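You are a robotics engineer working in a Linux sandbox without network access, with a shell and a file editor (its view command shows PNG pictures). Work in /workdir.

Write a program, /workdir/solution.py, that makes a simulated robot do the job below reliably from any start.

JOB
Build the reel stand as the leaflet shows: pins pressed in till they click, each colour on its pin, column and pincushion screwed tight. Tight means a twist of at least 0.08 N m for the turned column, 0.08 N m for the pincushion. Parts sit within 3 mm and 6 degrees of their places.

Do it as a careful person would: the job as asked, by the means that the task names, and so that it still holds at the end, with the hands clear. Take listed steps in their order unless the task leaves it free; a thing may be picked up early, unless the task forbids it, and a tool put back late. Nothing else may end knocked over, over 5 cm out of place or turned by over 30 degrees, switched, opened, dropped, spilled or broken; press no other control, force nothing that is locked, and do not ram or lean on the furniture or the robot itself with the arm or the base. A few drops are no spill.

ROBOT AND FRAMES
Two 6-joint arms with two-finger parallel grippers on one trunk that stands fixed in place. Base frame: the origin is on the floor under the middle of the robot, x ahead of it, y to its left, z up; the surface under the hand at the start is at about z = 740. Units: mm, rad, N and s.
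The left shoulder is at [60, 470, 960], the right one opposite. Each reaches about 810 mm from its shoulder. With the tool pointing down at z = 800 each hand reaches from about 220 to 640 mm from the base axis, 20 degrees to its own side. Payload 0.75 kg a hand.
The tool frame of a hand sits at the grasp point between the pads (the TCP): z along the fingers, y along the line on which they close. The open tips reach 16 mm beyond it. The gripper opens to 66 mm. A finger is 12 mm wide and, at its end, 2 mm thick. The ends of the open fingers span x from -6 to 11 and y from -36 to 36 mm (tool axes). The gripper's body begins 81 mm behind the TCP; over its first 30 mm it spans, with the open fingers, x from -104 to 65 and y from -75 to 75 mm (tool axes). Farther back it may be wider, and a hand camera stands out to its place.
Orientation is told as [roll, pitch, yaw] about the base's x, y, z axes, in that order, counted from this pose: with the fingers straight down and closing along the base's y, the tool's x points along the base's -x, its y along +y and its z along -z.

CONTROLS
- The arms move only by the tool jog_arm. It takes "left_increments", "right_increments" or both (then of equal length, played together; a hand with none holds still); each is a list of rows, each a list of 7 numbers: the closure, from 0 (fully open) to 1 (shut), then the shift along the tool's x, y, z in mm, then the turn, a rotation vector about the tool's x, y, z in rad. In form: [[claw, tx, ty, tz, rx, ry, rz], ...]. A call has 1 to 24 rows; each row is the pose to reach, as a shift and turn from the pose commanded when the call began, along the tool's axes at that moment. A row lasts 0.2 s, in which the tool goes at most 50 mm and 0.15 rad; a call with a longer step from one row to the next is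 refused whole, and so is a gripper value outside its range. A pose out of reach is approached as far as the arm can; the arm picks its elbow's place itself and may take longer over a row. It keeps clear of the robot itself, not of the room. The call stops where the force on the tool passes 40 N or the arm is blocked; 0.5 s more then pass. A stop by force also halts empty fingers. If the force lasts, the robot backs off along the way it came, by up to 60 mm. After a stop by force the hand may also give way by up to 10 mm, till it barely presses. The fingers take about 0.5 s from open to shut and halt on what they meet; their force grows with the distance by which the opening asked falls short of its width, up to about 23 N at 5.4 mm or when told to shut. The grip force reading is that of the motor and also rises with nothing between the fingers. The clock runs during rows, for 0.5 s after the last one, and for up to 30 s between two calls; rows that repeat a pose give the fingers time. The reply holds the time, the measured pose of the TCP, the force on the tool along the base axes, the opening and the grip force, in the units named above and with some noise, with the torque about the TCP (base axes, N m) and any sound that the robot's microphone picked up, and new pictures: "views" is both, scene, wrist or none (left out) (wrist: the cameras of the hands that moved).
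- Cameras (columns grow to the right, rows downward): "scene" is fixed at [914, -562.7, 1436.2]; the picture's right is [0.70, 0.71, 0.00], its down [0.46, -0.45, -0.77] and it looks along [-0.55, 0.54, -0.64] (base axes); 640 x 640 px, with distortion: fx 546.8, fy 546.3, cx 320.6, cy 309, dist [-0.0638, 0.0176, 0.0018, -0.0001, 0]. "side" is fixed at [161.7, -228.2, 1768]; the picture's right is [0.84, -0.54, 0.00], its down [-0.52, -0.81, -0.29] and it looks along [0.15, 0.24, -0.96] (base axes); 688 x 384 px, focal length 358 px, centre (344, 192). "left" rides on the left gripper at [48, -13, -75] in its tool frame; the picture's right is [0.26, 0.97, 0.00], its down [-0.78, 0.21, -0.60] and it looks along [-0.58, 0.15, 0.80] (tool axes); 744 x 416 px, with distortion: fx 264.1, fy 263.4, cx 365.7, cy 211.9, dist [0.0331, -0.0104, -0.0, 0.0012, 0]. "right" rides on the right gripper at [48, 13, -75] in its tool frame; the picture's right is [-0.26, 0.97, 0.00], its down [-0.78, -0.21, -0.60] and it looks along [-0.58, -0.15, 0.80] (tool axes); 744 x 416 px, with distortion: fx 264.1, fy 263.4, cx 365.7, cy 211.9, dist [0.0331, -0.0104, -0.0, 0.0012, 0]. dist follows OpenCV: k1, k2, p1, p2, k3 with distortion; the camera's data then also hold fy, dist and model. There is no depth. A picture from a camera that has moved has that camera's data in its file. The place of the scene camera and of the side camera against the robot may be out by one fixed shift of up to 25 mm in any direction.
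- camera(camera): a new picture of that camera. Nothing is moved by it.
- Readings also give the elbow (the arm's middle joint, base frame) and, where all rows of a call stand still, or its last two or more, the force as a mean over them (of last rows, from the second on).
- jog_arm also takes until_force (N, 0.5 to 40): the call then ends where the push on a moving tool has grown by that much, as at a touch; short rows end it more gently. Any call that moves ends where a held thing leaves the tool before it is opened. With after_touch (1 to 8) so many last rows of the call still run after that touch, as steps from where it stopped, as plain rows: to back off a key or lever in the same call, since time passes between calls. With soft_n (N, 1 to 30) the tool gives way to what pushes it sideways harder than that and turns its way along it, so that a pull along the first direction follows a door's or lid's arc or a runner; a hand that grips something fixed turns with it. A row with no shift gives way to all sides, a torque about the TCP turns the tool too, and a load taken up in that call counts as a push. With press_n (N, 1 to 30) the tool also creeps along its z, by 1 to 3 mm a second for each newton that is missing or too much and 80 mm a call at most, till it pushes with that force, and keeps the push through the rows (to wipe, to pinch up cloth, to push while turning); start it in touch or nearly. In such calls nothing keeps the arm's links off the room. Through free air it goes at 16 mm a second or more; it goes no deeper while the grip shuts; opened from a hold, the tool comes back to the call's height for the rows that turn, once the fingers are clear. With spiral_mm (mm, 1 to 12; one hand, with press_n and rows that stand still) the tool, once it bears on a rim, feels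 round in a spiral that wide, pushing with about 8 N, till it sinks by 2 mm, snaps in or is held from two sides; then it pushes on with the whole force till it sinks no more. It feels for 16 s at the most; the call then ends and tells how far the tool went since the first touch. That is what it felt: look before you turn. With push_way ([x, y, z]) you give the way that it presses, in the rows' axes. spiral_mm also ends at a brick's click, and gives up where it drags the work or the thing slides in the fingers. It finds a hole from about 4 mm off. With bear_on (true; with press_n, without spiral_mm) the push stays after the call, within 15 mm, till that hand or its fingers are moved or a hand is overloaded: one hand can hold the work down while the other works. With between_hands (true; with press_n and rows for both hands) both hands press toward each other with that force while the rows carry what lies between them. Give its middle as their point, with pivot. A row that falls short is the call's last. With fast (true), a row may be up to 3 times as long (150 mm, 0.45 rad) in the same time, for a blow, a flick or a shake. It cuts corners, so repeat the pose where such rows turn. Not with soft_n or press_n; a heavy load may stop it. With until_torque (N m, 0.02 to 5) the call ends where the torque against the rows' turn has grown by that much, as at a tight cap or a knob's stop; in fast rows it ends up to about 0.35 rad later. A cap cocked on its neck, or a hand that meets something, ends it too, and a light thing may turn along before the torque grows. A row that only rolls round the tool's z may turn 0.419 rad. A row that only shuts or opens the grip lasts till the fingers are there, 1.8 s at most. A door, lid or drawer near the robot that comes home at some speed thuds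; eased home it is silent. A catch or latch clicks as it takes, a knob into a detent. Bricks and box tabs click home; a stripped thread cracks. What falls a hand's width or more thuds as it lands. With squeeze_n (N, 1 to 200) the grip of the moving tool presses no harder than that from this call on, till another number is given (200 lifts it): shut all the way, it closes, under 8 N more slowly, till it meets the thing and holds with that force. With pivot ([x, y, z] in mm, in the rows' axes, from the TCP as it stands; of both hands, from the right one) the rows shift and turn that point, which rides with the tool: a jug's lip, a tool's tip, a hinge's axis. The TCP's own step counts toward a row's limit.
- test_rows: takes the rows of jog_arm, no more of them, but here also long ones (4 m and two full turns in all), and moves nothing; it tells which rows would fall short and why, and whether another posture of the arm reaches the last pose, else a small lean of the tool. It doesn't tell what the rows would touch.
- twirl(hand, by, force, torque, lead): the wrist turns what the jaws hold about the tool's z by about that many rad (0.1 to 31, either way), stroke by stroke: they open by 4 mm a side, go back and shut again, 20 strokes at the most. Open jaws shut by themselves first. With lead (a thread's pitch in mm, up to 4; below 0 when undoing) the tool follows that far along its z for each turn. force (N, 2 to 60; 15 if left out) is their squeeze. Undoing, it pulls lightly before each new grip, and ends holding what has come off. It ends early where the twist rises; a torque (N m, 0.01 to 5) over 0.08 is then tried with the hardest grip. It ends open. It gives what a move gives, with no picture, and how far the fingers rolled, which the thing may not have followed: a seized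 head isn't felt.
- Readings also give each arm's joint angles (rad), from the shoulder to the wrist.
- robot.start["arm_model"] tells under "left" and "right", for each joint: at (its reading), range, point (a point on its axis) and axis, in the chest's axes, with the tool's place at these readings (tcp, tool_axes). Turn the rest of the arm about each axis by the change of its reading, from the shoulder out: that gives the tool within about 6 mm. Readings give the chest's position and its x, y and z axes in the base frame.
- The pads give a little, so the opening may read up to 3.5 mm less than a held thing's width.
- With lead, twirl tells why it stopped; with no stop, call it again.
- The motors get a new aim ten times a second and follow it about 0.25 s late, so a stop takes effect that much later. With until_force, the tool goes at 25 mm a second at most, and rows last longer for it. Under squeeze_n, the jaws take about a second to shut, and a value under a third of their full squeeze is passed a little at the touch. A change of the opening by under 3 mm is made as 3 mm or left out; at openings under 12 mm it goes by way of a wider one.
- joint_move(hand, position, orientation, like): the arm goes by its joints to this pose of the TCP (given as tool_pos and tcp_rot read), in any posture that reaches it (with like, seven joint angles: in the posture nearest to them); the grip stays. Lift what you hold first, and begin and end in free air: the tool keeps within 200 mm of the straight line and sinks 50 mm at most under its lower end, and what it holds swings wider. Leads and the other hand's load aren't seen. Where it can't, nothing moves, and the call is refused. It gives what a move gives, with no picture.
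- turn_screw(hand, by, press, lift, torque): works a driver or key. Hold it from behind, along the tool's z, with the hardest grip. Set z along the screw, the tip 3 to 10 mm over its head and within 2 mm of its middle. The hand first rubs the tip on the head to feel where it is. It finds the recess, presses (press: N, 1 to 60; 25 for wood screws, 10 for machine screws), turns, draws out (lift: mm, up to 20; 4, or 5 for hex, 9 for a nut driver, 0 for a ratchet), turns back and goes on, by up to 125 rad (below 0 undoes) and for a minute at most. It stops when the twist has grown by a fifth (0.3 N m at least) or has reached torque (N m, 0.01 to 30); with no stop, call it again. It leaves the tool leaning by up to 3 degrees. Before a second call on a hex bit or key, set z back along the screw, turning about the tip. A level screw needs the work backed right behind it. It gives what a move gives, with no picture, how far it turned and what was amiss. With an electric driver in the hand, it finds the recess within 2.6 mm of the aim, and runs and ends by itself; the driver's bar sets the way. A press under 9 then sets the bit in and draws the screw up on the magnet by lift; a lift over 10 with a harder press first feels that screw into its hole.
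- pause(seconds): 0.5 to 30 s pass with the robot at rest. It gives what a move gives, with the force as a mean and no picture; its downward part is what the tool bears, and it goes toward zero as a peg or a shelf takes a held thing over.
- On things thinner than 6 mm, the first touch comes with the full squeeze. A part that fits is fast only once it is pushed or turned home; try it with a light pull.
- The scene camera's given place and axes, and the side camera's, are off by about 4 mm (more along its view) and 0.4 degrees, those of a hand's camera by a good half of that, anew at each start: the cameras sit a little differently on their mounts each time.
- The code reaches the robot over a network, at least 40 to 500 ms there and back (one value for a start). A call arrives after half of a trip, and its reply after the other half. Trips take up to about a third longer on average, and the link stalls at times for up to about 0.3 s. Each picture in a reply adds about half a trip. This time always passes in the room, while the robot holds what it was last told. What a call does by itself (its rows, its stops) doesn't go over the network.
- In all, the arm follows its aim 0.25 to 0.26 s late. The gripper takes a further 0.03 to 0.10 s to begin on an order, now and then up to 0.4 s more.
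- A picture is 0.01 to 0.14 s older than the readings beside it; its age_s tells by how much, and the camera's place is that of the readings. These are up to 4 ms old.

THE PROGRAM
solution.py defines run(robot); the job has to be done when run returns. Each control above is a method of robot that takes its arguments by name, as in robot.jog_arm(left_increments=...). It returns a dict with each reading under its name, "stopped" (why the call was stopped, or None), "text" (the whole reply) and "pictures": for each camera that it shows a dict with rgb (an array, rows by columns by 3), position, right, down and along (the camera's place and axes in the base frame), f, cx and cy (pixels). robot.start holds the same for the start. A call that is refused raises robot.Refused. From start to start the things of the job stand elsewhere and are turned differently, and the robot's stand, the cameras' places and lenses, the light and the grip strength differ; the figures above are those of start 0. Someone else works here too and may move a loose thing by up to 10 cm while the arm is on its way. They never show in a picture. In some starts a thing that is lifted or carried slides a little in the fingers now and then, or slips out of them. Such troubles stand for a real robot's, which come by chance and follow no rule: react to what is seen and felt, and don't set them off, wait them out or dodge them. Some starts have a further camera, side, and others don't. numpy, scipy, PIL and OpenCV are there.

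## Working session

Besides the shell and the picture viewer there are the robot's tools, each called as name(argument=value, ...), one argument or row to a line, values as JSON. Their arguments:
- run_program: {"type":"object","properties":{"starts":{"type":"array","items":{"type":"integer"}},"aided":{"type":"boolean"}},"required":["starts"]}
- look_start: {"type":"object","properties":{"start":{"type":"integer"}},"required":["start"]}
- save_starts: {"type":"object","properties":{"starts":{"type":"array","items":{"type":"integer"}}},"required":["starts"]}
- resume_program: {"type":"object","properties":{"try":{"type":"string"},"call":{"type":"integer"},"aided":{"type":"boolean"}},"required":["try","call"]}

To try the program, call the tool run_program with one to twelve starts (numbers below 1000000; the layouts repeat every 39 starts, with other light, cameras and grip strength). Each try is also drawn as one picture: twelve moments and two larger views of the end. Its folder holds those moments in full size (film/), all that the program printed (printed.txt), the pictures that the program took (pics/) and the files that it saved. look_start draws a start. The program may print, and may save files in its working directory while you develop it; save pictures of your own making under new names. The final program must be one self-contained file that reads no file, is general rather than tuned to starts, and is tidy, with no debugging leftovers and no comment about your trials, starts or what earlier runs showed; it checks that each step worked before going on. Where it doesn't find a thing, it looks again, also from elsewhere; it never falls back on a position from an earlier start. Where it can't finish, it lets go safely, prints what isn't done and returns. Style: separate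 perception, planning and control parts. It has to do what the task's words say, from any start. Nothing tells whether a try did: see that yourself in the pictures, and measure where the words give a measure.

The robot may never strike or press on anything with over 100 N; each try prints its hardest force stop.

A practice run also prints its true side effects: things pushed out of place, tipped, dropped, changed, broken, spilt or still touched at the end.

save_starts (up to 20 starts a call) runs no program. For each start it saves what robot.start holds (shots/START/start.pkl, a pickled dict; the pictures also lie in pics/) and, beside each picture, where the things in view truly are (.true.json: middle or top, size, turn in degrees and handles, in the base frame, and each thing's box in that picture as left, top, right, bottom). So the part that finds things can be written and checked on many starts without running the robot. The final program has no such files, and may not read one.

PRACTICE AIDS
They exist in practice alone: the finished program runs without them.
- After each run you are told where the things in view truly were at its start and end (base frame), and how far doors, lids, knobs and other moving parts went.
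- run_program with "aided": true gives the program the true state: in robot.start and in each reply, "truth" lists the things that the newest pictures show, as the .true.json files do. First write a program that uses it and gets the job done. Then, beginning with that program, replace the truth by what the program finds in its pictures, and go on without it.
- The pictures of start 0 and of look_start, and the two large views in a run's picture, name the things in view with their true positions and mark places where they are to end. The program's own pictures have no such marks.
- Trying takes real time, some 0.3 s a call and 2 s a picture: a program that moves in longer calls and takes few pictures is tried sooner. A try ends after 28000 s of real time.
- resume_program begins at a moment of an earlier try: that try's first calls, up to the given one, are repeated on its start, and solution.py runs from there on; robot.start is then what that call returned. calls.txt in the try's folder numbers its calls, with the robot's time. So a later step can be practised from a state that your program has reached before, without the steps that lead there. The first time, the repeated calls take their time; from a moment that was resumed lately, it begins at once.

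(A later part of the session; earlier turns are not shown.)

```bash
cd /workdir && sed -n 420,700p src/c_perception.py
```

```text
    if picture.shows(uv).mean() < .35:
        return None
    step = max(1., np.ptp(uv, axis=0).max() / 40)
    n, rim = int(slack / scale / step), 5
    uv = picture.grid(step, uv.min(0) - (n + rim) * step, uv.max(0) + (n + rim + 1) * step)
    (_, who, with_part), (_, behind, without) = picture.render(others + [part], uv), picture.render(others, uv)
    shown, seen, without = picture.shows(uv), hue(picture.sample(uv)), hue(without)
    covered, middle = np.uint8(who == len(others)), np.pad(np.ones(np.subtract(who.shape, 2 * n), bool), n)
    inside = np.nonzero(covered & middle)
    around = np.nonzero((cv2.dilate(covered, np.ones((9, 9))) > cv2.dilate(covered, np.ones((5, 5)))) & middle)
    if shown[inside].sum() < 12:
        return None
    offsets = np.unique(np.linspace(-n, n, 13).round().astype(int))
    slides, with_part = np.array(list(itertools.product(offsets, offsets))), hue(with_part[inside])
    k = inside[0] + slides[:, 1:], inside[1] + slides[:, :1]
    unexplained = np.where(behind < 0, COLOUR_CAP / 2, colour_gap(seen, without))
    gains = ((unexplained[k] - colour_gap(seen[k], with_part)) * shown[k]).sum(1)
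    best = gains.argmax()
    ray = picture.rays(picture.project(part.middle) + slides[best] * step)
    if n and ray[2] < -.3:
        part.T = shift(*(picture.eye + ray * (part.middle - picture.eye)[2] / ray[2] - part.middle)) @ part.T
    most = (np.maximum(colour_gap(without[k][best], with_part), .08) * shown[k][best]).sum()
    k = around[0] + slides[best, 1], around[1] + slides[best, 0]
    spilt = (colour_gap(seen[k], np.median(with_part, axis=0)) < unexplained[k] - .05) & shown[k]
    alone = np.clip(1.6 - 2.2 * spilt.sum() / max(shown[k].sum(), 1), 0, 1)
    return alone * gains[best] * step ** 2 / COLOUR_CAP, alone * gains[best] / max(most, 1.)


def colour_match(part, picture, others):
    """At every other pixel: the models' depth, and how much more it looks like the part than like them."""
    seen, (depth, behind, known) = hue(picture.rgb[::2, ::2]), picture.render(others, picture.grid(2))
    lathe, known = part.solids[0], np.float32(hue(known))
    areas = norm(lathe.steps) * (lathe.profile[:-1, 0] + lathe.profile[1:, 0]) * (1.2 + lathe.normals[:, 1])
    paint = hue(.9 * np.array(max(lathe.colours, key=lambda colour: areas[(lathe.colours == colour).all(1)].sum())))
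    unexplained = np.where(behind < 0, COLOUR_CAP / 2, colour_gap(seen, known))
    if part.shiny:
        paint = known * (.35, .35, 0) + np.maximum(seen, known) * (0, 0, 1)
        unexplained *= 2 * (norm(cv2.morphologyEx(known, cv2.MORPH_GRADIENT, np.ones((3, 3)))) < .1) * (behind == 0)
    match = np.clip(unexplained - (1 + part.shiny) * colour_gap(seen, paint), 0, COLOUR_CAP)
    return np.float32(np.minimum(depth, 1e4)), np.float32(match)


def colour_spots(part, pictures, others, count):
    """The places on the table that stand out by the part's main colour, as (score, spot), the best first.
    A shiny part stands out only by what looks upward."""
    standing = [part.height - 1] if part.shiny else np.array([.25, .5, .75]) * min(part.height, 80)
    layers = [standing] + ([[part.radius + 2]] if part.can_lie else [])
    radius, floor = 6. if part.shiny else max(part.radius, 5), plane(np.arange(-270, 260, 2), np.arange(-600, 600, 2), 0)
    floor[..., 2] = np.minimum(floor_at(floor), 0)
    x, y = np.mgrid[-45:46, -45:46] * 2
    ring = np.abs(np.hypot(x, y) - 1.3 * radius - 16) < 5
    rings = [ring & (a * x + b * y > np.abs(b * x + a * y)) for a, b in ((1, 0), (-1, 0), (0, 1), (0, -1))]
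    disc, *rings = (np.float32(k / k.sum()) for k in [np.hypot(x, y) < .85 * radius] + (rings if part.shiny else [ring]))
    total, weights = np.zeros((2, len(layers)) + floor.shape[:2])
    for picture in pictures:
        depth, match = colour_match(part, picture, others)
        for i, heights in enumerate(layers):
            gain = shown = 0
            for height in heights:
                uv, far = picture.project(floor + UP * height), norm(floor + UP * height - picture.eye)
                free = picture.shows(uv) & (picture.sample(uv).max(2) > 30) & (picture.sample(uv / 2, depth) > far - 15)
                share = np.float32(free) / len(heights)
                gain, shown = gain + picture.sample(uv / 2, match) * share / COLOUR_CAP, shown + share
            weight = cv2.filter2D(shown, -1, disc) ** 2 * picture.f / far
            around = np.max([cv2.filter2D(gain, -1, ring) for ring in rings], axis=0)
            total[i] += weight * (cv2.filter2D(gain, -1, disc) - 2 * around)
            weights[i] += weight
    off_mat = np.maximum(np.maximum(MAT_X[0] - floor[..., 0], floor[..., 0] - MAT_X[1]), abs(floor[..., 1]) - MAT_Y[1])
    score, spots = (total / (weights + .6)).max(0) * np.interp(off_mat, (35, 70), (1, .5)), []
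    for other in others:
        if isinstance(other, Part):
            score[norm((floor - other.middle)[..., :2]) < other.radius + radius] = 0
    while len(spots) < count and score.max() > .04:
        spots.append((score.max(), floor.reshape(-1, 3)[score.argmax()] * (1, 1, 0)))
        score[norm((floor - spots[-1][1])[..., :2]) < radius + 15] = 0
    return spots


def resting_poses(part, spot):
    """The ways in which the part could rest with its middle over spot, as (pose, covariance)."""
    floor, half = float(floor_at(spot)), UP * part.height / 2
    edges = [(spot[0] - MAT_X[0], (-1, 0, 0)), (MAT_X[1] - spot[0], (1, 0, 0)),
             (spot[1] - MAT_Y[0], (0, -1, 0)), (MAT_Y[1] - spot[1], (0, 1, 0))]
    inside, outward = min(edges)
    near_edge = abs(inside) < part.radius + 10
    stands = [(EYE, level, spread((5, 5, .3), (.004, .004, .3))) for level in
              ((0., -MAT_THICKNESS) if near_edge else (floor,))]
    if near_edge:
        lean = np.arctan(1.3 * MAT_THICKNESS / (2 * part.radius))
        stands.append((rot(np.cross(UP, outward) * lean), part.radius * np.sin(lean) - MAT_THICKNESS,
                       spread((5, 5, 1.5), (.1, .1, .3), pivot=half)))
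    for R, level, cov in stands:
        yield pose(R, spot * (1, 1, 0) - R @ half * (1, 1, 0) + UP * level), cov
    if part.can_lie:
        for yaw in np.arange(0, np.pi if part.two_way else 2 * np.pi, np.pi / 8):
            R = rot(UP * yaw) @ rot((0, np.pi / 2, 0))
            cov = spread((5, 5, .4), (.01, .04, .25), rot(UP * yaw), R @ half)
            yield pose(R, spot * (1, 1, 0) - R @ half + UP * (floor + part.radius)), cov


def misfit(part):
    """How far the part is from resting on the mat or the table, in mm."""
    skin = carry(part.T, part.skin)
    sunk, afloat = (floor_at(skin, -2) - skin[:, 2]).max(), (skin[:, 2] - floor_at(skin, 2)).min()
    overhanging = part.T[2, 2] > .998 and part.T[2, 3] > floor_at(part.middle, 2) + 3
    return max(sunk, afloat, 6. * overhanging)


def best_turn(picture, part, others):
    """A keyed part's pose, turned about its axis to where the picture shows its pegs."""
    bare, scores = Body(part.name, part.solids[:1], part.T), 0
    turns = np.array([part.T @ spin(angle) for angle in np.radians(np.arange(0, 360, 2))])
    for peg in part.solids[1:]:
        axis = peg.at + np.outer(np.linspace(peg.profile[0, 1] + 3, peg.profile[-1, 1] - 1, 8), UP)
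        points = axis @ turns[:, :3, :3].transpose(0, 2, 1) + turns[:, None, :3, 3]
        uv = picture.project(points)
        depth, _, behind = picture.render(others + [bare], uv)
        seen, shown = hue(picture.sample(uv)), picture.shows(uv) & (depth > norm(points - picture.eye) - 2)
        scores += ((colour_gap(seen, hue(behind)) - colour_gap(seen, hue(.85 * peg.colours[0]))) * shown).sum(1)
    return turns[scores.argmax()]


def settle(part, picture, others, spot, witnesses=()):
    """The resting pose near spot that explains the picture best, and further pictures too, as
    (share, pose, covariance)."""
    near = [body for body in others if not isinstance(body, Part) or norm(body.middle - spot) < 160]

    def fitted(picture, T, cov, reaches):
        part.T = T
        return fit(picture, near + [part], free={part: cov}, wanted=[part], reaches=reaches).qualities[part], part.T

    def refined(T, cov):
        if part.keyed:
            fitted(picture, T, cov, (12, 6))
            T = best_turn(picture, part, near)
        quality, T = fitted(picture, T, cov, (6, 4, 2.5))
        pixels, share = likeness(picture, near, part) or (0, 0)
        odds = np.exp(-(misfit(part) / 6) ** 2) * (1 if T[2, 2] > .7 else .8)
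        votes = [quality, quality] + [fitted(other, T, spread(2, .03), (3,))[0] for other in witnesses]
        return odds * max(pixels, 0) ** .5 * (.1 + np.mean(votes)), (share + quality) / 2, T, cov

    ranked = []
    for part.T, cov in resting_poses(part, spot):
        seen = likeness(picture, near, part, 14)
        if seen:
            ranked.append((seen[0] + 1e6 * (part.T[2, 2] > .7), part.T, cov))
    results = [refined(T, cov) for _, T, cov in sorted(ranked, key=lambda entry: -entry[0])[:7]]
    if part.shiny:
        results += [refined(part.flipped(T), cov) for _, _, T, cov in results if T[2, 2] < .7]
    return max(results, key=lambda result: result[0])[1:] if results else (0., None, None)


def brass_share(picture, pin, others):
    """How much of a pin's length in sight looks like brass, which mirrors anything but blue; else None."""
    points = carry(pin.T, np.outer(np.linspace(.3, .95, 14) * pin.height, UP))
    shown = picture.open_to(points, others)
    return (hue(picture.sample(picture.project(points)[None])[0])[shown, 1] < -.35).mean() if shown.sum() > 3 else None


def support(picture, part, others):
    """How well the picture's colours bear a part out at its pose, up to 1; None if it is out of sight."""
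    if part.slim:
        share = brass_share(picture, part, others)
        return share and .8 * share
    T = part.T
    seen = picture.open_to(carry(T, part.skin[::5]), others).mean() > .6 and likeness(picture, others, part, 7)
    part.T = T
    return np.clip(seen[1], -.3, .8) if seen else None


def agreement(part, pictures, others):
    """How well the pictures that show its place bear the part out there, as a mean share."""
    total, weights = 0., .3
    for picture in pictures:
        share, weight = support(picture, part, others), np.sqrt(picture.f / norm(part.middle - picture.eye))
        if share is not None:
            total, weights = total + weight * share, weights + weight
    return total / weights


def search(part, pictures, others, count=3):
    """Looks for a loose part anywhere in the pictures; gives (share, pose, covariance) of the best place."""
    best = (0., None, None)
    for score, spot in colour_spots(part, pictures, others, count):
        around = spot + np.array([(a, b, c) for a in (-1, 1) for b in (-1, 1) for c in (0, 1)]) * part.radius
        clarity = {p: p.open_to(around, others).mean() ** 3 * p.f / norm(spot - p.eye) for p in pictures}
        clearest, *witnesses = sorted(pictures, key=clarity.get, reverse=True)[:3]
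        share, part.T, cov = settle(part, clearest, others, spot, [p for p in witnesses if clarity[p] > .3])
        if part.T is not None:
            share = (share + agreement(part, pictures, others) + 2 * score) / 4
            best = max(best, (share, part.T, cov), key=lambda result: result[0])
        if best[0] > .36:
            break
    return best


def track_load(picture, bodies, load, tool, swayed):
    """Moves a held part to where the picture shows it, if that is clearly elsewhere: it may have slid
    down in the fingers or, once it has touched something, swayed between the pads. Gives the fit."""
    pad, across, start = carry(tool, PAD), tool[:3, 1], load.T
    down = unit(across * across[2] - UP)
    axes = np.c_[np.cross(across, down), across, down]

    def trial(slide, angle, play, sway):
        load.T = shift(*pad + slide * down) @ pose(rot(across * angle)) @ shift(*-pad) @ start
        cov = spread((.1, .1, play), (.003, sway, .003), axes, pad - load.T[:3, 3])
        result = fit(picture, bodies, free={load: cov}, wanted=[load], reaches=(4, 2.5) if play > 1 else (2.5,))
        return result.qualities[load], result.counts[load], load.T

    quality, count, _ = trial(0, 0, .3, .003)
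    slides = np.arange(-3, load.height - load.grip_height + 12, 3)
    trials = [trial(slide, 0, 1.5, .003) for slide in slides]
    if swayed:
        trials += [trial(slide, angle, 1.5, .04) for slide in (-3, 0) for angle in (-.24, -.16, -.08, 0, .08, .16, .24)]
    best = max(trials, key=lambda result: result[0] * min(1, result[1] / (.6 * count + 1)))
    load.T = best[2] if best[0] > quality + GAIN else start
    return quality, best


GAIN = .12


class Scene:
    """All that is known of the things on the table. holders tells what each built-in part sits on."""
    BASE_PLAY = spread((.7, .7, .05), (.0005, .0005, .006))
    TIER_PLAY = spread((.25, .25, .1), (.002, .002, .02))

    def __init__(self):
        self.board, self.base, self.easel = make_board(), make_base(), make_easel()
        self.pins = [make_pin(f'pin {k + 1}') for k in range(len(HOLDERS))]
        self.reels = {colour: make_reel(colour) for colour in (*LARGE_REELS, *SMALL_REELS)}
        self.column, self.tier, self.thimble, self.cushion = make_column(), make_tier(), make_thimble(), make_cushion()
        self.parts = [*self.pins, self.tier, self.cushion, self.column, *self.reels.values(), self.thimble]
        self.holders = {}

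    def known(self, *but):
        bodies = [self.board, self.base, self.easel, *self.parts]
        return [body for body in bodies if body.T is not None and body not in but]

    @property
    def tier_turn(self):
        """How far the tier is turned from the base."""
        local = inv(self.base.T) @ self.tier.T
        return np.arctan2(local[1, 0], local[0, 0])

    def turn_tier(self, angle):
        """Notes that the tier, with all that it carries, sits on the column at this turn."""
        motion = self.base.T @ shift(z=TIER_SEAT) @ spin(angle) @ inv(self.tier.T)
        for body in [self.tier] + [part for part, holder in self.holders.items() if holder is self.tier]:
            body.T = motion @ body.T

    def see(self, arm, free=None):
        """Takes in the hand's newest picture: corrects the arm's calibration, the stand and the free
        parts (a dict of covariances). Gives the picture and the fit."""
        picture, calibration = Picture(arm.reply['pictures'][arm.name]), arm.calibration
        picture.T, cov = calibration.predict(arm.q)
        riders = [make_fingers(arm.opening + (1.2 if arm.claw == 1 else 0), arm.tool)]
        if arm.load:
            arm.load.T = arm.tool @ arm.in_hand
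            riders.append(arm.load)
        picture.hide(*riders)
        free = {self.base: self.BASE_PLAY, **(free or {})}
        if self.tier in self.holders:
            self.turn_tier(self.tier_turn)
            free.setdefault(self.tier, self.TIER_PLAY)
        landmarks = [self.board, *free, *(part for part in self.holders if part not in (self.thimble, self.cushion))]
        doubt = np.sqrt(np.trace(cov[3:, 3:]))
        if doubt > .035:
            orient(picture, [self.board, self.base], cov, min(2 * doubt, .2))
        picture.balance(self.known())
        result = fit(picture, self.known() + riders[:1], cov, free, riders, landmarks, holders=self.holders)
        if result.quality > .3:
            calibration.correct(arm.q, picture.T, result.camera_cov)
        for body in free:
            body.cov = result.covs[body]
        picture.fingers = riders[0]
        return picture, result
```

```bash
cd /workdir && cat src/d_planning.py src/e_control.py
```

```text
# ===================================================================================== PLANNING

PITCHES, AZIMUTHS = np.radians(np.arange(-90, 91, 5)), np.arange(24) * np.pi / 12
FINGER_GAP = 7.         # between each open finger and the part
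BACK_OFF = 45.          # the hand comes in along its fingers from this far
HEADROOM = 16.          # a carried part stops this far over what it goes on or in
CRUISE = 44.            # paths keep above this height, in case a loose part has been moved
HOP_COST = 2.           # against the cost of awkward postures and tight places
FINGERTIPS = np.array([4.8, 0., 16.])

# One arm takes a part that it sees at seen_at with its tool at pick, and brings it to the place.
Hop = namedtuple('Hop', 'cost arm seen_at pick place')
# An arm holds a part with its tool at this pose; if it is screwed, it can turn it clockwise by arc.
Hold = namedtuple('Hold', 'cost arm tool arc')


class Place:
    """Where a part can go: at the pose local on the body holder. It enters by entry mm, and finds its
    way in from capture mm aside."""

    def __init__(self, holder, local, entry=0., capture=3., screwed=False):
        self.holder, self.local, self.entry, self.capture, self.screwed = holder, local, entry, capture, screwed

    @property
    def T(self):
        return self.holder.T @ self.local


def strain(q):
    """How awkward the postures are; infinite for those that the arm cannot or should not take."""
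    waist, shoulder, elbow, forearm, pitch, roll = np.moveaxis(q, -1, 0)
    outward = norm(UPPER_ARM) * np.sin(shoulder + ELBOW_STRAIGHT) + FOREARM * np.sin(shoulder + elbow)
    slack = np.stack([(elbow - .5) / .45, (2.45 - elbow) / .3, (1.18 - shoulder) / .1, (pitch - .4) / .3,
                      (2.1 - pitch) / .2, (1.7 - abs(forearm)) / .6, (2.85 - abs(roll)) / .5,
                      (outward * np.cos(waist) - 70) / 40], -1)
    cost = (np.maximum(1 - slack, 0) ** 2).sum(-1) + .03 * roll ** 2 + .15 * forearm ** 2
    return np.where((slack > 0).all(-1), cost, np.inf)


def tool_poses(point):
    """Tool poses, by pitch and azimuth, that have this point of the tool at the origin. A pitch above
    zero leans the fingers along the azimuth and takes the camera down."""
    return np.array([[spin(azimuth) @ pose(rot((0, -pitch, 0)) @ DOWN) @ shift(*-point) for azimuth in AZIMUTHS]
                     for pitch in PITCHES])


PINCHES = tool_poses(PAD)


def opening_for(part):
    return min(part.grip_width + 2 * FINGER_GAP, FULL_OPENING)


def aligned(T, axis):
    """T swung about its origin till its z lies along the axis."""
    return pose(swing(T[:3, 2], axis) @ T[:3, :3], T[:3, 3])


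def nearest_equal(part, T, reference):
    """Of the poses that look the same as T for this part, the one nearest to the reference."""
    if part.two_way and T[:3, 2] @ reference[:3, 2] < 0:
        T = part.flipped(T)
    return T if part.keyed else pose(aligned(reference, T[:3, 2])[:3, :3], T[:3, 3])


def levelled(part, T):
    """T turned about the part's axis so that its y is level, if that makes no difference to the part."""
    across = np.cross(UP, T[:3, 2])
    if part.keyed or norm(across) < .05:
        return T
    return pose(np.c_[np.cross(unit(across), T[:3, 2]), unit(across), T[:3, 2]], T[:3, 3])


def off_the_floor(tools, opening):
    """The tool poses, raised where the fingertips would touch the mat or the table."""
    tips = np.vstack([np.add(FINGER_TIP[:4], (0, opening / 2, 0)) * (1, side, 1) for side in (1, -1)])
    tips = tips @ np.swapaxes(tools[..., :3, :3], -1, -2) + tools[..., None, :3, 3]
    tools = tools.copy()
    tools[..., 2, 3] += np.maximum((floor_at(tips) + 1.5 - tips[..., 2]).max(-1), 0)
    return tools


def envelope(part, T):
    """A prism round the part at the pose T."""
    a = np.arange(8) * np.pi / 4
    return Hull(carry(T, [(1.06 * part.radius * np.cos(b), 1.06 * part.radius * np.sin(b), z)
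                          for b in a for z in (0, part.height)]))


def clearance(tools, opening, points, load=None):
    """For each tool pose, how far the hand and its load stay from the points and the floor."""
    room = np.empty(len(tools))
    outline = [np.add(hull.corners, (0, opening / 2, 0)) * (1, side, 1) for hull in FINGER for side in (1, -1)]
    outline = np.vstack(outline + ([load.corners] if load else []))
    for i, T in enumerate(tools):
        local = carry(inv(T), points)
        near = local[norm(local) < 190]
        folded = np.c_[near[:, 0], np.abs(near[:, 1]) - opening / 2, near[:, 2]]
        slim, bulky = carry(T, outline), carry(T, PALM_OUTLINE)
        room[i] = np.concatenate(
            [hull.distance(folded) for hull in FINGER] + [hull.distance(local[local[:, 2] < -30]) - 4 for hull in PALM] +
            [slim[:, 2] - floor_at(slim) + 4, bulky[:, 2] - floor_at(bulky, 20) - 4] +
            ([load.distance(near)] if load else [])).min()
    return room


def surface(bodies):
    """Points on all of the bodies that stand out above the mat."""
    return np.vstack([carry(body.T, body.skin) for body in bodies])


class Station:
    """What it costs each arm to hold a part at a place, by pitch and azimuth of the grip; or, for a part
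    that is in the hand already, by azimuth alone."""

    def __init__(self, part, place, arms, points, in_hand=None):
        self.part, self.place, self.arms, self.points, self.checked = part, place, arms, points, False
        if in_hand is None:
            self.tools = off_the_floor(place.T @ shift(z=part.grip_height) @ PINCHES, opening_for(part))
        else:
            self.tools = place.T @ np.array([[spin(a) for a in ([0] if part.keyed else AZIMUTHS)]]) @ inv(in_hand)
        stages = (self.tools, self.tools @ shift(z=-BACK_OFF), shift(z=place.entry + HEADROOM) @ self.tools)
        camera_side, across, along = np.moveaxis(self.tools[..., 2, :3], -1, 0)
        self.joints = np.array([[arm.calibration.joints(T) for T in stages] for arm in arms])
        self.cost = (strain(self.joints).max(1) + 1.2 * np.arccos(np.clip(-along, -1, 1)) ** 2 + 20 * across ** 2 +
                     3 * np.maximum(camera_side + .1, 0) ** 2)
        self.cost[:, (np.abs(across) > .4) | (along > -.35)] = np.inf
        self.arcs = np.zeros(self.cost.shape)

    def check(self):
        """Adds the cost of coming close to things, which takes longer to find."""
        opening, usable, self.checked = opening_for(self.part), np.isfinite(self.cost).any(0), True
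        points = np.vstack([self.points[norm(self.points - self.place.T[:3, 3]) < 270],
                            carry(self.place.T, self.part.skin)])
        room = np.where(usable, np.inf, -1.)
        for back in (0, 30):
            usable = room > 2
            room[usable] = np.minimum(room[usable], clearance(self.tools[usable] @ shift(z=-back), opening, points))
        self.cost = self.cost + np.where(room > 2, np.maximum(1 - (room - 2) / 4.5, 0) ** 2, np.inf)
        if self.place.screwed:
            self.weigh_strokes()
        return self

    def weigh_strokes(self):
        """Lets each grip cost what the best clockwise stroke from it does."""
        q, worst, options = self.joints[:, 0], self.cost, []
        smooth = np.abs(q - np.roll(q, 1, 2)).max(-1) < .7
        for steps in range(1, 17):
            onward = np.where(np.roll(smooth, steps - 1, 2), np.roll(self.cost, steps, 2), np.inf)
            worst = np.maximum(worst, onward)
            options.append(worst + 10 / steps)
        self.cost, self.arcs = np.min(options, axis=0), (np.argmin(options, axis=0) + 1) * AZIMUTHS[1]

    @property
    def holds(self):
        """The least cost for each way of holding the part that makes a difference to it."""
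        return self.cost if self.part.keyed else self.cost.min(2, keepdims=True)

    def best(self):
        index = np.unravel_index(self.cost.argmin(), self.cost.shape)
        return Hold(self.cost[index], self.arms[index[0]], self.tools[index[1:]], self.arcs[index])


def plan_hop(part, start, goal, relays, arms, points):
    """The first hop of the cheapest route for the part to its goal: directly or by way of relays."""
    ends_up = [part.T, part.flipped(part.T)] if part.two_way else [part.T]
    starts = [Place(start.holder, inv(start.holder.T) @ levelled(part, T), start.entry) for T in ends_up]
    stations = [Station(part, place, arms, points) for place in [goal] + starts + relays]
    while True:
        holds = np.array([station.holds.ravel() for station in stations])
        hops = np.array([(holds + row).min(1) for row in holds]) + HOP_COST
        to_goal, onward = shortest_path(hops, indices=0, return_predecessors=True)
        route = [1 + to_goal[1:1 + len(starts)].argmin()]
        if not np.isfinite(to_goal[route[0]]):
            return Hop(np.inf, None, None, None, None)
        while route[-1]:
            route.append(onward[route[-1]])
        unchecked = [stations[i] for i in route if not stations[i].checked]
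        if not unchecked:
            break
        unchecked[0].check()
    first, second = stations[route[0]], stations[route[1]]
    a, p, z = np.unravel_index((first.holds + second.holds).argmin(), first.holds.shape)
    pick = first.tools[p, z if part.keyed else first.cost[a, p].argmin()]
    return Hop(to_goal[route[0]], arms[a], first.place.T, pick, second.place)


def free_spots(part, board, points):
    """Places on the mat where the part can be set down with room round it."""
    spots = [np.array([x, y, 0.]) for x in (-175, -140, -100, -20) for y in range(-300, 301, 50)]
    spots = [spot for spot in spots if norm((points - spot)[:, :2]).min() > part.radius + 28
             and spot[0] - part.radius > MAT_X[0] + 5]
    poses = [shift(*spot) @ spin(k * np.pi / 2) for spot in spots for k in range(4 if part.keyed else 1)]
    poses = [] if part.slim else poses
    if abs(part.T[2, 2]) < .5:
        lying = pose(rot((0, np.pi / 2, 0)), (-part.height / 2, 0, part.radius))
        poses += [shift(*spot) @ spin(k * np.pi / 4) @ lying for spot in spots[::3] for k in range(8)]
    return [Place(board, T) for T in poses]


def plan_press(top, arms, points):
    """The best way to set the shut fingertips on the point top from above."""
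    tools = (shift(*top) @ tool_poses(FINGERTIPS)).reshape(-1, 4, 4)
    lean, options = np.arccos(np.clip(-tools[:, 2, 2], -1, 1)), []
    for arm in arms:
        cost = strain(np.array([arm.calibration.joints(shift(z=z) @ tools) for z in (0, 20)])).max(0)
        cost = cost + 10 * lean ** 2 + 3 * np.maximum(tools[:, 2, 0], 0) + np.where(lean < .62, 0, np.inf)
        options += [Hold(cost[i], arm, tools[i], 0.) for i in np.flatnonzero(np.isfinite(cost))]
    for hold in sorted(options, key=lambda hold: hold.cost):
        if clearance([shift(z=-3) @ hold.tool], 0., points)[0] > 6:
            return hold
    raise Trouble('no hand can press there')


def plan_view(arm, target, distance, points, avoid=()):
    """The cheapest posture in which the hand's camera sees the target from that far, away from the
    camera places to avoid; as (cost, joints)."""
    mount = arm.calibration.mount
    tools = (shift(*target) @ tool_poses(carry(mount, unit(np.array([0, .12, 1.])) * distance))).reshape(-1, 4, 4)
    cameras, q = tools @ mount, arm.calibration.joints(tools)
    cost = strain(q) + 3 * (np.arccos(-cameras[:, 2, 2]) - .55) ** 2 + np.where(cameras[:, 2, 2] > -.35, np.inf, 0)
    for eye in avoid:
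        cost = cost + 2 * np.exp(-(norm(cameras[:, :3, 3] - eye) / (.5 * distance)) ** 2)
    for i in np.argsort(cost)[:60]:
        if np.isfinite(cost[i]) and clearance(tools[i:i + 1], FULL_OPENING, points)[0] > 25:
            return cost[i], q[i]
    return np.inf, None


def plan_path(arm, end, opening, points, load=None):
    """Postures from the arm's own to end that keep clear of things, with the shoulder raised on the
    way no more than it takes."""
    start, raised, best = arm.q, np.array([0, -1., 0, 0, 0, 0]), (-np.inf, None)
    for a, b in sorted(itertools.product((0, .05, .12, .22, .36, .55), repeat=2), key=lambda ab: sum(ab) + max(ab)):
        corners = [start, start + a * raised, end + b * raised, end]
        path = np.vstack([np.linspace(p, q, int(norm((q - p) * (1, 1, .7, .4, .4, .2)) / .035) + 2)
                          for p, q in zip(corners, corners[1:])])
        tools = np.array([arm.calibration.tool(q) for q in path])
        room, at = clearance(tools, opening, points, load), tools[:, :3, 3]
        needed = np.minimum(room[0] - 2 + .2 * norm(at - at[0]), room[-1] - 2 + .2 * norm(at - at[-1]))
        lowest = (tools[:, 2, :3] @ np.vstack([FINGERTIPS, *([load.corners] if load else [])]).T).min(1) + at[:, 2]
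        away = np.minimum(norm((at - at[0])[:, :2]), norm((at - at[-1])[:, :2]))
        spare = min((room - np.minimum(needed, 16)).min(), np.where(away > 45, lowest - CRUISE - 10, 1).min())
        if spare > best[0]:
            best = spare, corners[1:]
        if spare > 0:
            break
    if best[0] < -8:
        raise Trouble('no free path')
    return best[1]


class Groping:
    """Where to try next for a hole, as an offset from where it is seen, given the tries that failed."""
    CELL = .2

    def __init__(self, capture):
        self.capture, self.offsets = capture, plane(*[np.arange(-30, 31) * self.CELL] * 2, 0)
        self.chance = (1 + (norm(self.offsets) / 1.6) ** 2) ** -2.5

    def failed_at(self, offset):
        self.chance *= 1 - .75 * np.exp(-(norm((self.offsets - offset)[..., :2]) / self.capture) ** 4)

    @property
    def next(self):
        worth = cv2.GaussianBlur(self.chance, (0, 0), .6 * self.capture / self.CELL)
        return self.offsets.reshape(-1, 3)[worth.argmax()]
# ====================================================================================== CONTROL

STIFFNESS = 1000 * np.array([60, 250, 200, 45, 75, 7])      # of the joints, N mm to the radian
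ROWS_A_CALL, SHIFT_A_ROW, TURN_A_ROW = 24, 28., .11
STILL = np.zeros(6)


def eased(count):
    """Shares of a way, row by row, that begin and end gently."""
    steps = np.minimum(np.minimum(np.arange(count) / 2 + .4, (np.arange(count)[::-1] + .6) ** 1.5 / 5), 1)
    return np.cumsum(steps) / steps.sum()


def rows_between(a, b):
    """How many rows it takes from one pose to the other at full pace."""
    twist = twist_between(a, b)
    return max(norm(twist[:3]) / SHIFT_A_ROW, norm(twist[3:]) / TURN_A_ROW)


class Arm:
    """Moves one arm so that its soft joints come to rest where they are wanted.

    q is the posture as read, wanted the one last asked for, and aim what the motors are told for it.
    latched tells whether the last catch that was heard during its moves took or let go.
    """

    def __init__(self, robot, name, board):
        self.robot, self.name, self.side, start = robot, name, 1 if name == 'right' else -1, robot.start
        chest = pose(np.transpose(start['chest axes']), start['chest position'])
        self.shoulder = chest @ shift(*start['arm_model'][name]['point'][1])
        self.calibration = Calibration(inv(board) @ self.shoulder, self.side)
        self.claw, self.load, self.in_hand = 0., None, None
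        self.trim, self.arrivals, self.latched = np.zeros(6), 0, None
        self._read(start)
        self.aim = self.wanted = self.q

    def _read(self, reply):
        R = Rotation.from_euler('xyz', reply[self.name + '_tcp_rot']).as_matrix() @ DOWN
        self.reply, self.opening = reply, reply[self.name + '_opening']
        rough = np.delete(reply[self.name + '_joint angles'], 2) * (self.side, 1, 1, self.side, 1, self.side)
        fine = inverse(inv(self.shoulder) @ pose(R, reply[self.name + '_tool_pos']))
        self.q = fine if np.abs(fine - rough).max() < .02 else rough
        for sound in re.findall('snap|click|pop', str(reply.get('heard'))):
            self.latched = sound != 'pop'

    @property
    def tool(self):
        return self.calibration.tool(self.q)

    @property
    def wanted_tool(self):
        return self.calibration.tool(self.wanted)

    @property
    def lag(self):
        """How far the pads are above where they are wanted."""
        return (self.tool - self.wanted_tool)[2] @ np.r_[PAD, 1]

    @property
    def twist(self):
        """The torque, in N m, that resists a clockwise turn about the vertical."""
        return self.reply[self.name + '_ft_torque'][2]

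    def call(self, control, **arguments):
        try:
            self._read(getattr(self.robot, control)(**arguments))
        except self.robot.Refused as refusal:
            raise Trouble(f'the {self.name} arm refused: {refusal}')

    def aim_for(self, q, way=STILL):
        """The aim that brings each joint to rest at q after moving up (1), down (-1) or not at all (0)."""
        reach = norm(forward(q)[0][:2, 3]) / 1000
        sag, friction = [0, .042 * reach, .006, 0, .002, 0], [.004, .024 * reach, .004, .001, .002, .003]
        return q - sag + way * friction + self.trim

    def set_posture(self, q):
        """Goes to q by the robot's own planning, which also tells what pose is commanded."""
        T = self.shoulder @ forward(self.aim_for(q))[0]
        self.call('joint_move', hand=self.name, position=T[:3, 3].tolist(),
                  orientation=Rotation.from_matrix(T[:3, :3] @ DOWN).as_euler('xyz').tolist())
        self.wanted, self.aim = q, self.aim_for(q)

    def send(self, aims, claws=None, look=False, **options):
        """Plays the joint aims, a row each, or more where one is too far from the last."""
        rows, before = [], self.aim
        for aim, claw in zip(aims, [self.claw] * len(aims) if claws is None else claws):
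            count = int(rows_between(forward(before)[0], forward(aim)[0]) / 1.3) + 1
            rows += [(claw, between) for between in np.linspace(before, aim, count + 1)[1:]]
            before = aim
        while rows:
            now, rows = rows[:ROWS_A_CALL], rows[ROWS_A_CALL:]
            steps = [(claw, inv(forward(self.aim)[0]) @ forward(aim)[0]) for claw, aim in now]
            steps = [np.r_[claw, T[:3, 3], rotvec(T[:3, :3])].tolist() for claw, T in steps]
            self.call('jog_arm', **{self.name + '_increments': steps}, views='wrist' if look and not rows else 'none',
                      **options)
            self.claw, self.aim = now[-1]
            if self.reply['stopped']:
                self.aim = self.wanted = self.q
                raise Trouble(f'the {self.name} arm was stopped: {self.reply["stopped"]}')

    def follow(self, path, look=False):
        """Moves through the postures of path, taking up each joint's play before it turns back."""
        path = np.vstack([self.wanted, path])
        ways = np.sign(np.diff(path, axis=0)) * (np.abs(np.diff(path, axis=0)) > 1e-5)
        ways[:, np.ptp(path, axis=0) < 1e-3] = 0
        self.wanted = path[-1]
        self.send([self.aim_for(q, way) for q, way in zip(path, [ways[0], *ways])], look=look)

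    def travel(self, corners, look=False):
        """Moves briskly through the given postures."""
        self.trim, self.arrivals, self.wanted = np.zeros(6), 0, self.q
        corners = [self.q, *corners]
        dense = np.vstack([np.linspace(p, q, 12) for p, q in zip(corners, corners[1:])])
        poses = [forward(q)[0] for q in dense]
        rows = np.r_[0, np.cumsum([rows_between(a, b) + 1e-9 for a, b in zip(poses, poses[1:])])]
        at = eased(int(rows[-1]) + 4) * rows[-1]
        self.follow(np.transpose([np.interp(at, rows, joint) for joint in dense.T]), look)

    def line(self, tool, pace):
        """Postures on the straight line to this tool pose, about pace mm apart."""
        start = self.wanted_tool
        twist = twist_between(start, tool)
        count = int(max(norm(twist[:3]) / pace, norm(twist[3:]) / .06)) + 3
        return self.checked(self.calibration.joints(np.array([nudge(start, share * twist) for share in eased(count)])))

    def around(self, axis, tool, angles, heights):
        """Postures that carry this tool pose round the vertical through the point axis."""
        path = self.calibration.joints(np.array([shift(*axis + UP * z) @ spin(angle) @ shift(*-axis) @ tool
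                                                 for angle, z in zip(angles, heights)]))
        return self.checked(path)

    def checked(self, path):
        if not np.isfinite(path).all() or np.abs(np.diff(np.vstack([self.wanted, path]), axis=0)).max() > .6:
            raise Trouble(f'the {self.name} arm cannot reach there')
        return path

    def glide(self, tool, look=False, pace=10.):
        self.follow(self.line(tool, pace), look)

    def lower(self, step, expected=False):
        """Goes down by step; tells whether the hand then bears on something, which takes less to tell
        where a touch is expected."""
        lag = self.lag
        self.glide(shift(z=-step) @ self.wanted_tool, pace=2.5)
        return self.lag > 5.5 or self.lag - lag > 2 and (expected or self.lag > 2.6)

    def approach(self, tool, back, look=False):
        """Comes slowly to a tool pose in free air, from that pose shifted by back. Every joint arrives
        from the same side each time, so what it misses by is made up for from then on."""
        end, lead_in = self.calibration.joints(tool), self.line(shift(*back) @ tool, 14)
        way = lead_in[-1] - end
        way = np.where(np.abs(way) < .006, .006, way)
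        self.follow(np.vstack([lead_in[:-2], end + np.outer((1, .6, .3, .12, 0), way)]), look)
        self.arrivals += 1
        self.trim = self.trim - np.clip(self.q - end, -.015, .015) * max(1 / (self.arrivals + .3), .3)

    def hold(self, opening=None, look=False, **options):
        """Stays where it is while the fingers go to this opening."""
        claw = self.claw if opening is None else 1 - opening / FULL_OPENING
        self.send([self.aim] * 2, [claw, claw], look, **options)

    def push(self, force, look=False):
        """Stays in the wanted posture while the pads push with this force."""
        torques = self.calibration.jacobian(self.wanted, carry(self.wanted_tool, PAD))[:3].T @ force
        aim = self.aim_for(self.wanted) + torques / STIFFNESS
        self.send([(self.aim + aim) / 2, aim, aim, aim], look=look)

    def relax(self, opening=None):
        """Stops pushing on what the hand touches, then takes the fingers to this opening."""
        self.wanted = self.q
        aim, claw = self.aim_for(self.q), self.claw if opening is None else 1 - opening / FULL_OPENING
        self.send([aim] * 4, [self.claw] * 2 + [claw] * 2)

    def retreat(self, way):
        """Backs out along the way, as far as the arm reaches, and makes sure of what is commanded."""
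        self.wanted = self.q
        for share in (1, .6, .3):
            if np.isfinite(self.calibration.joints(shift(*share * way) @ self.tool)).all():
                self.glide(shift(*share * way) @ self.tool, pace=8)
                break
        self.set_posture(self.wanted)
```

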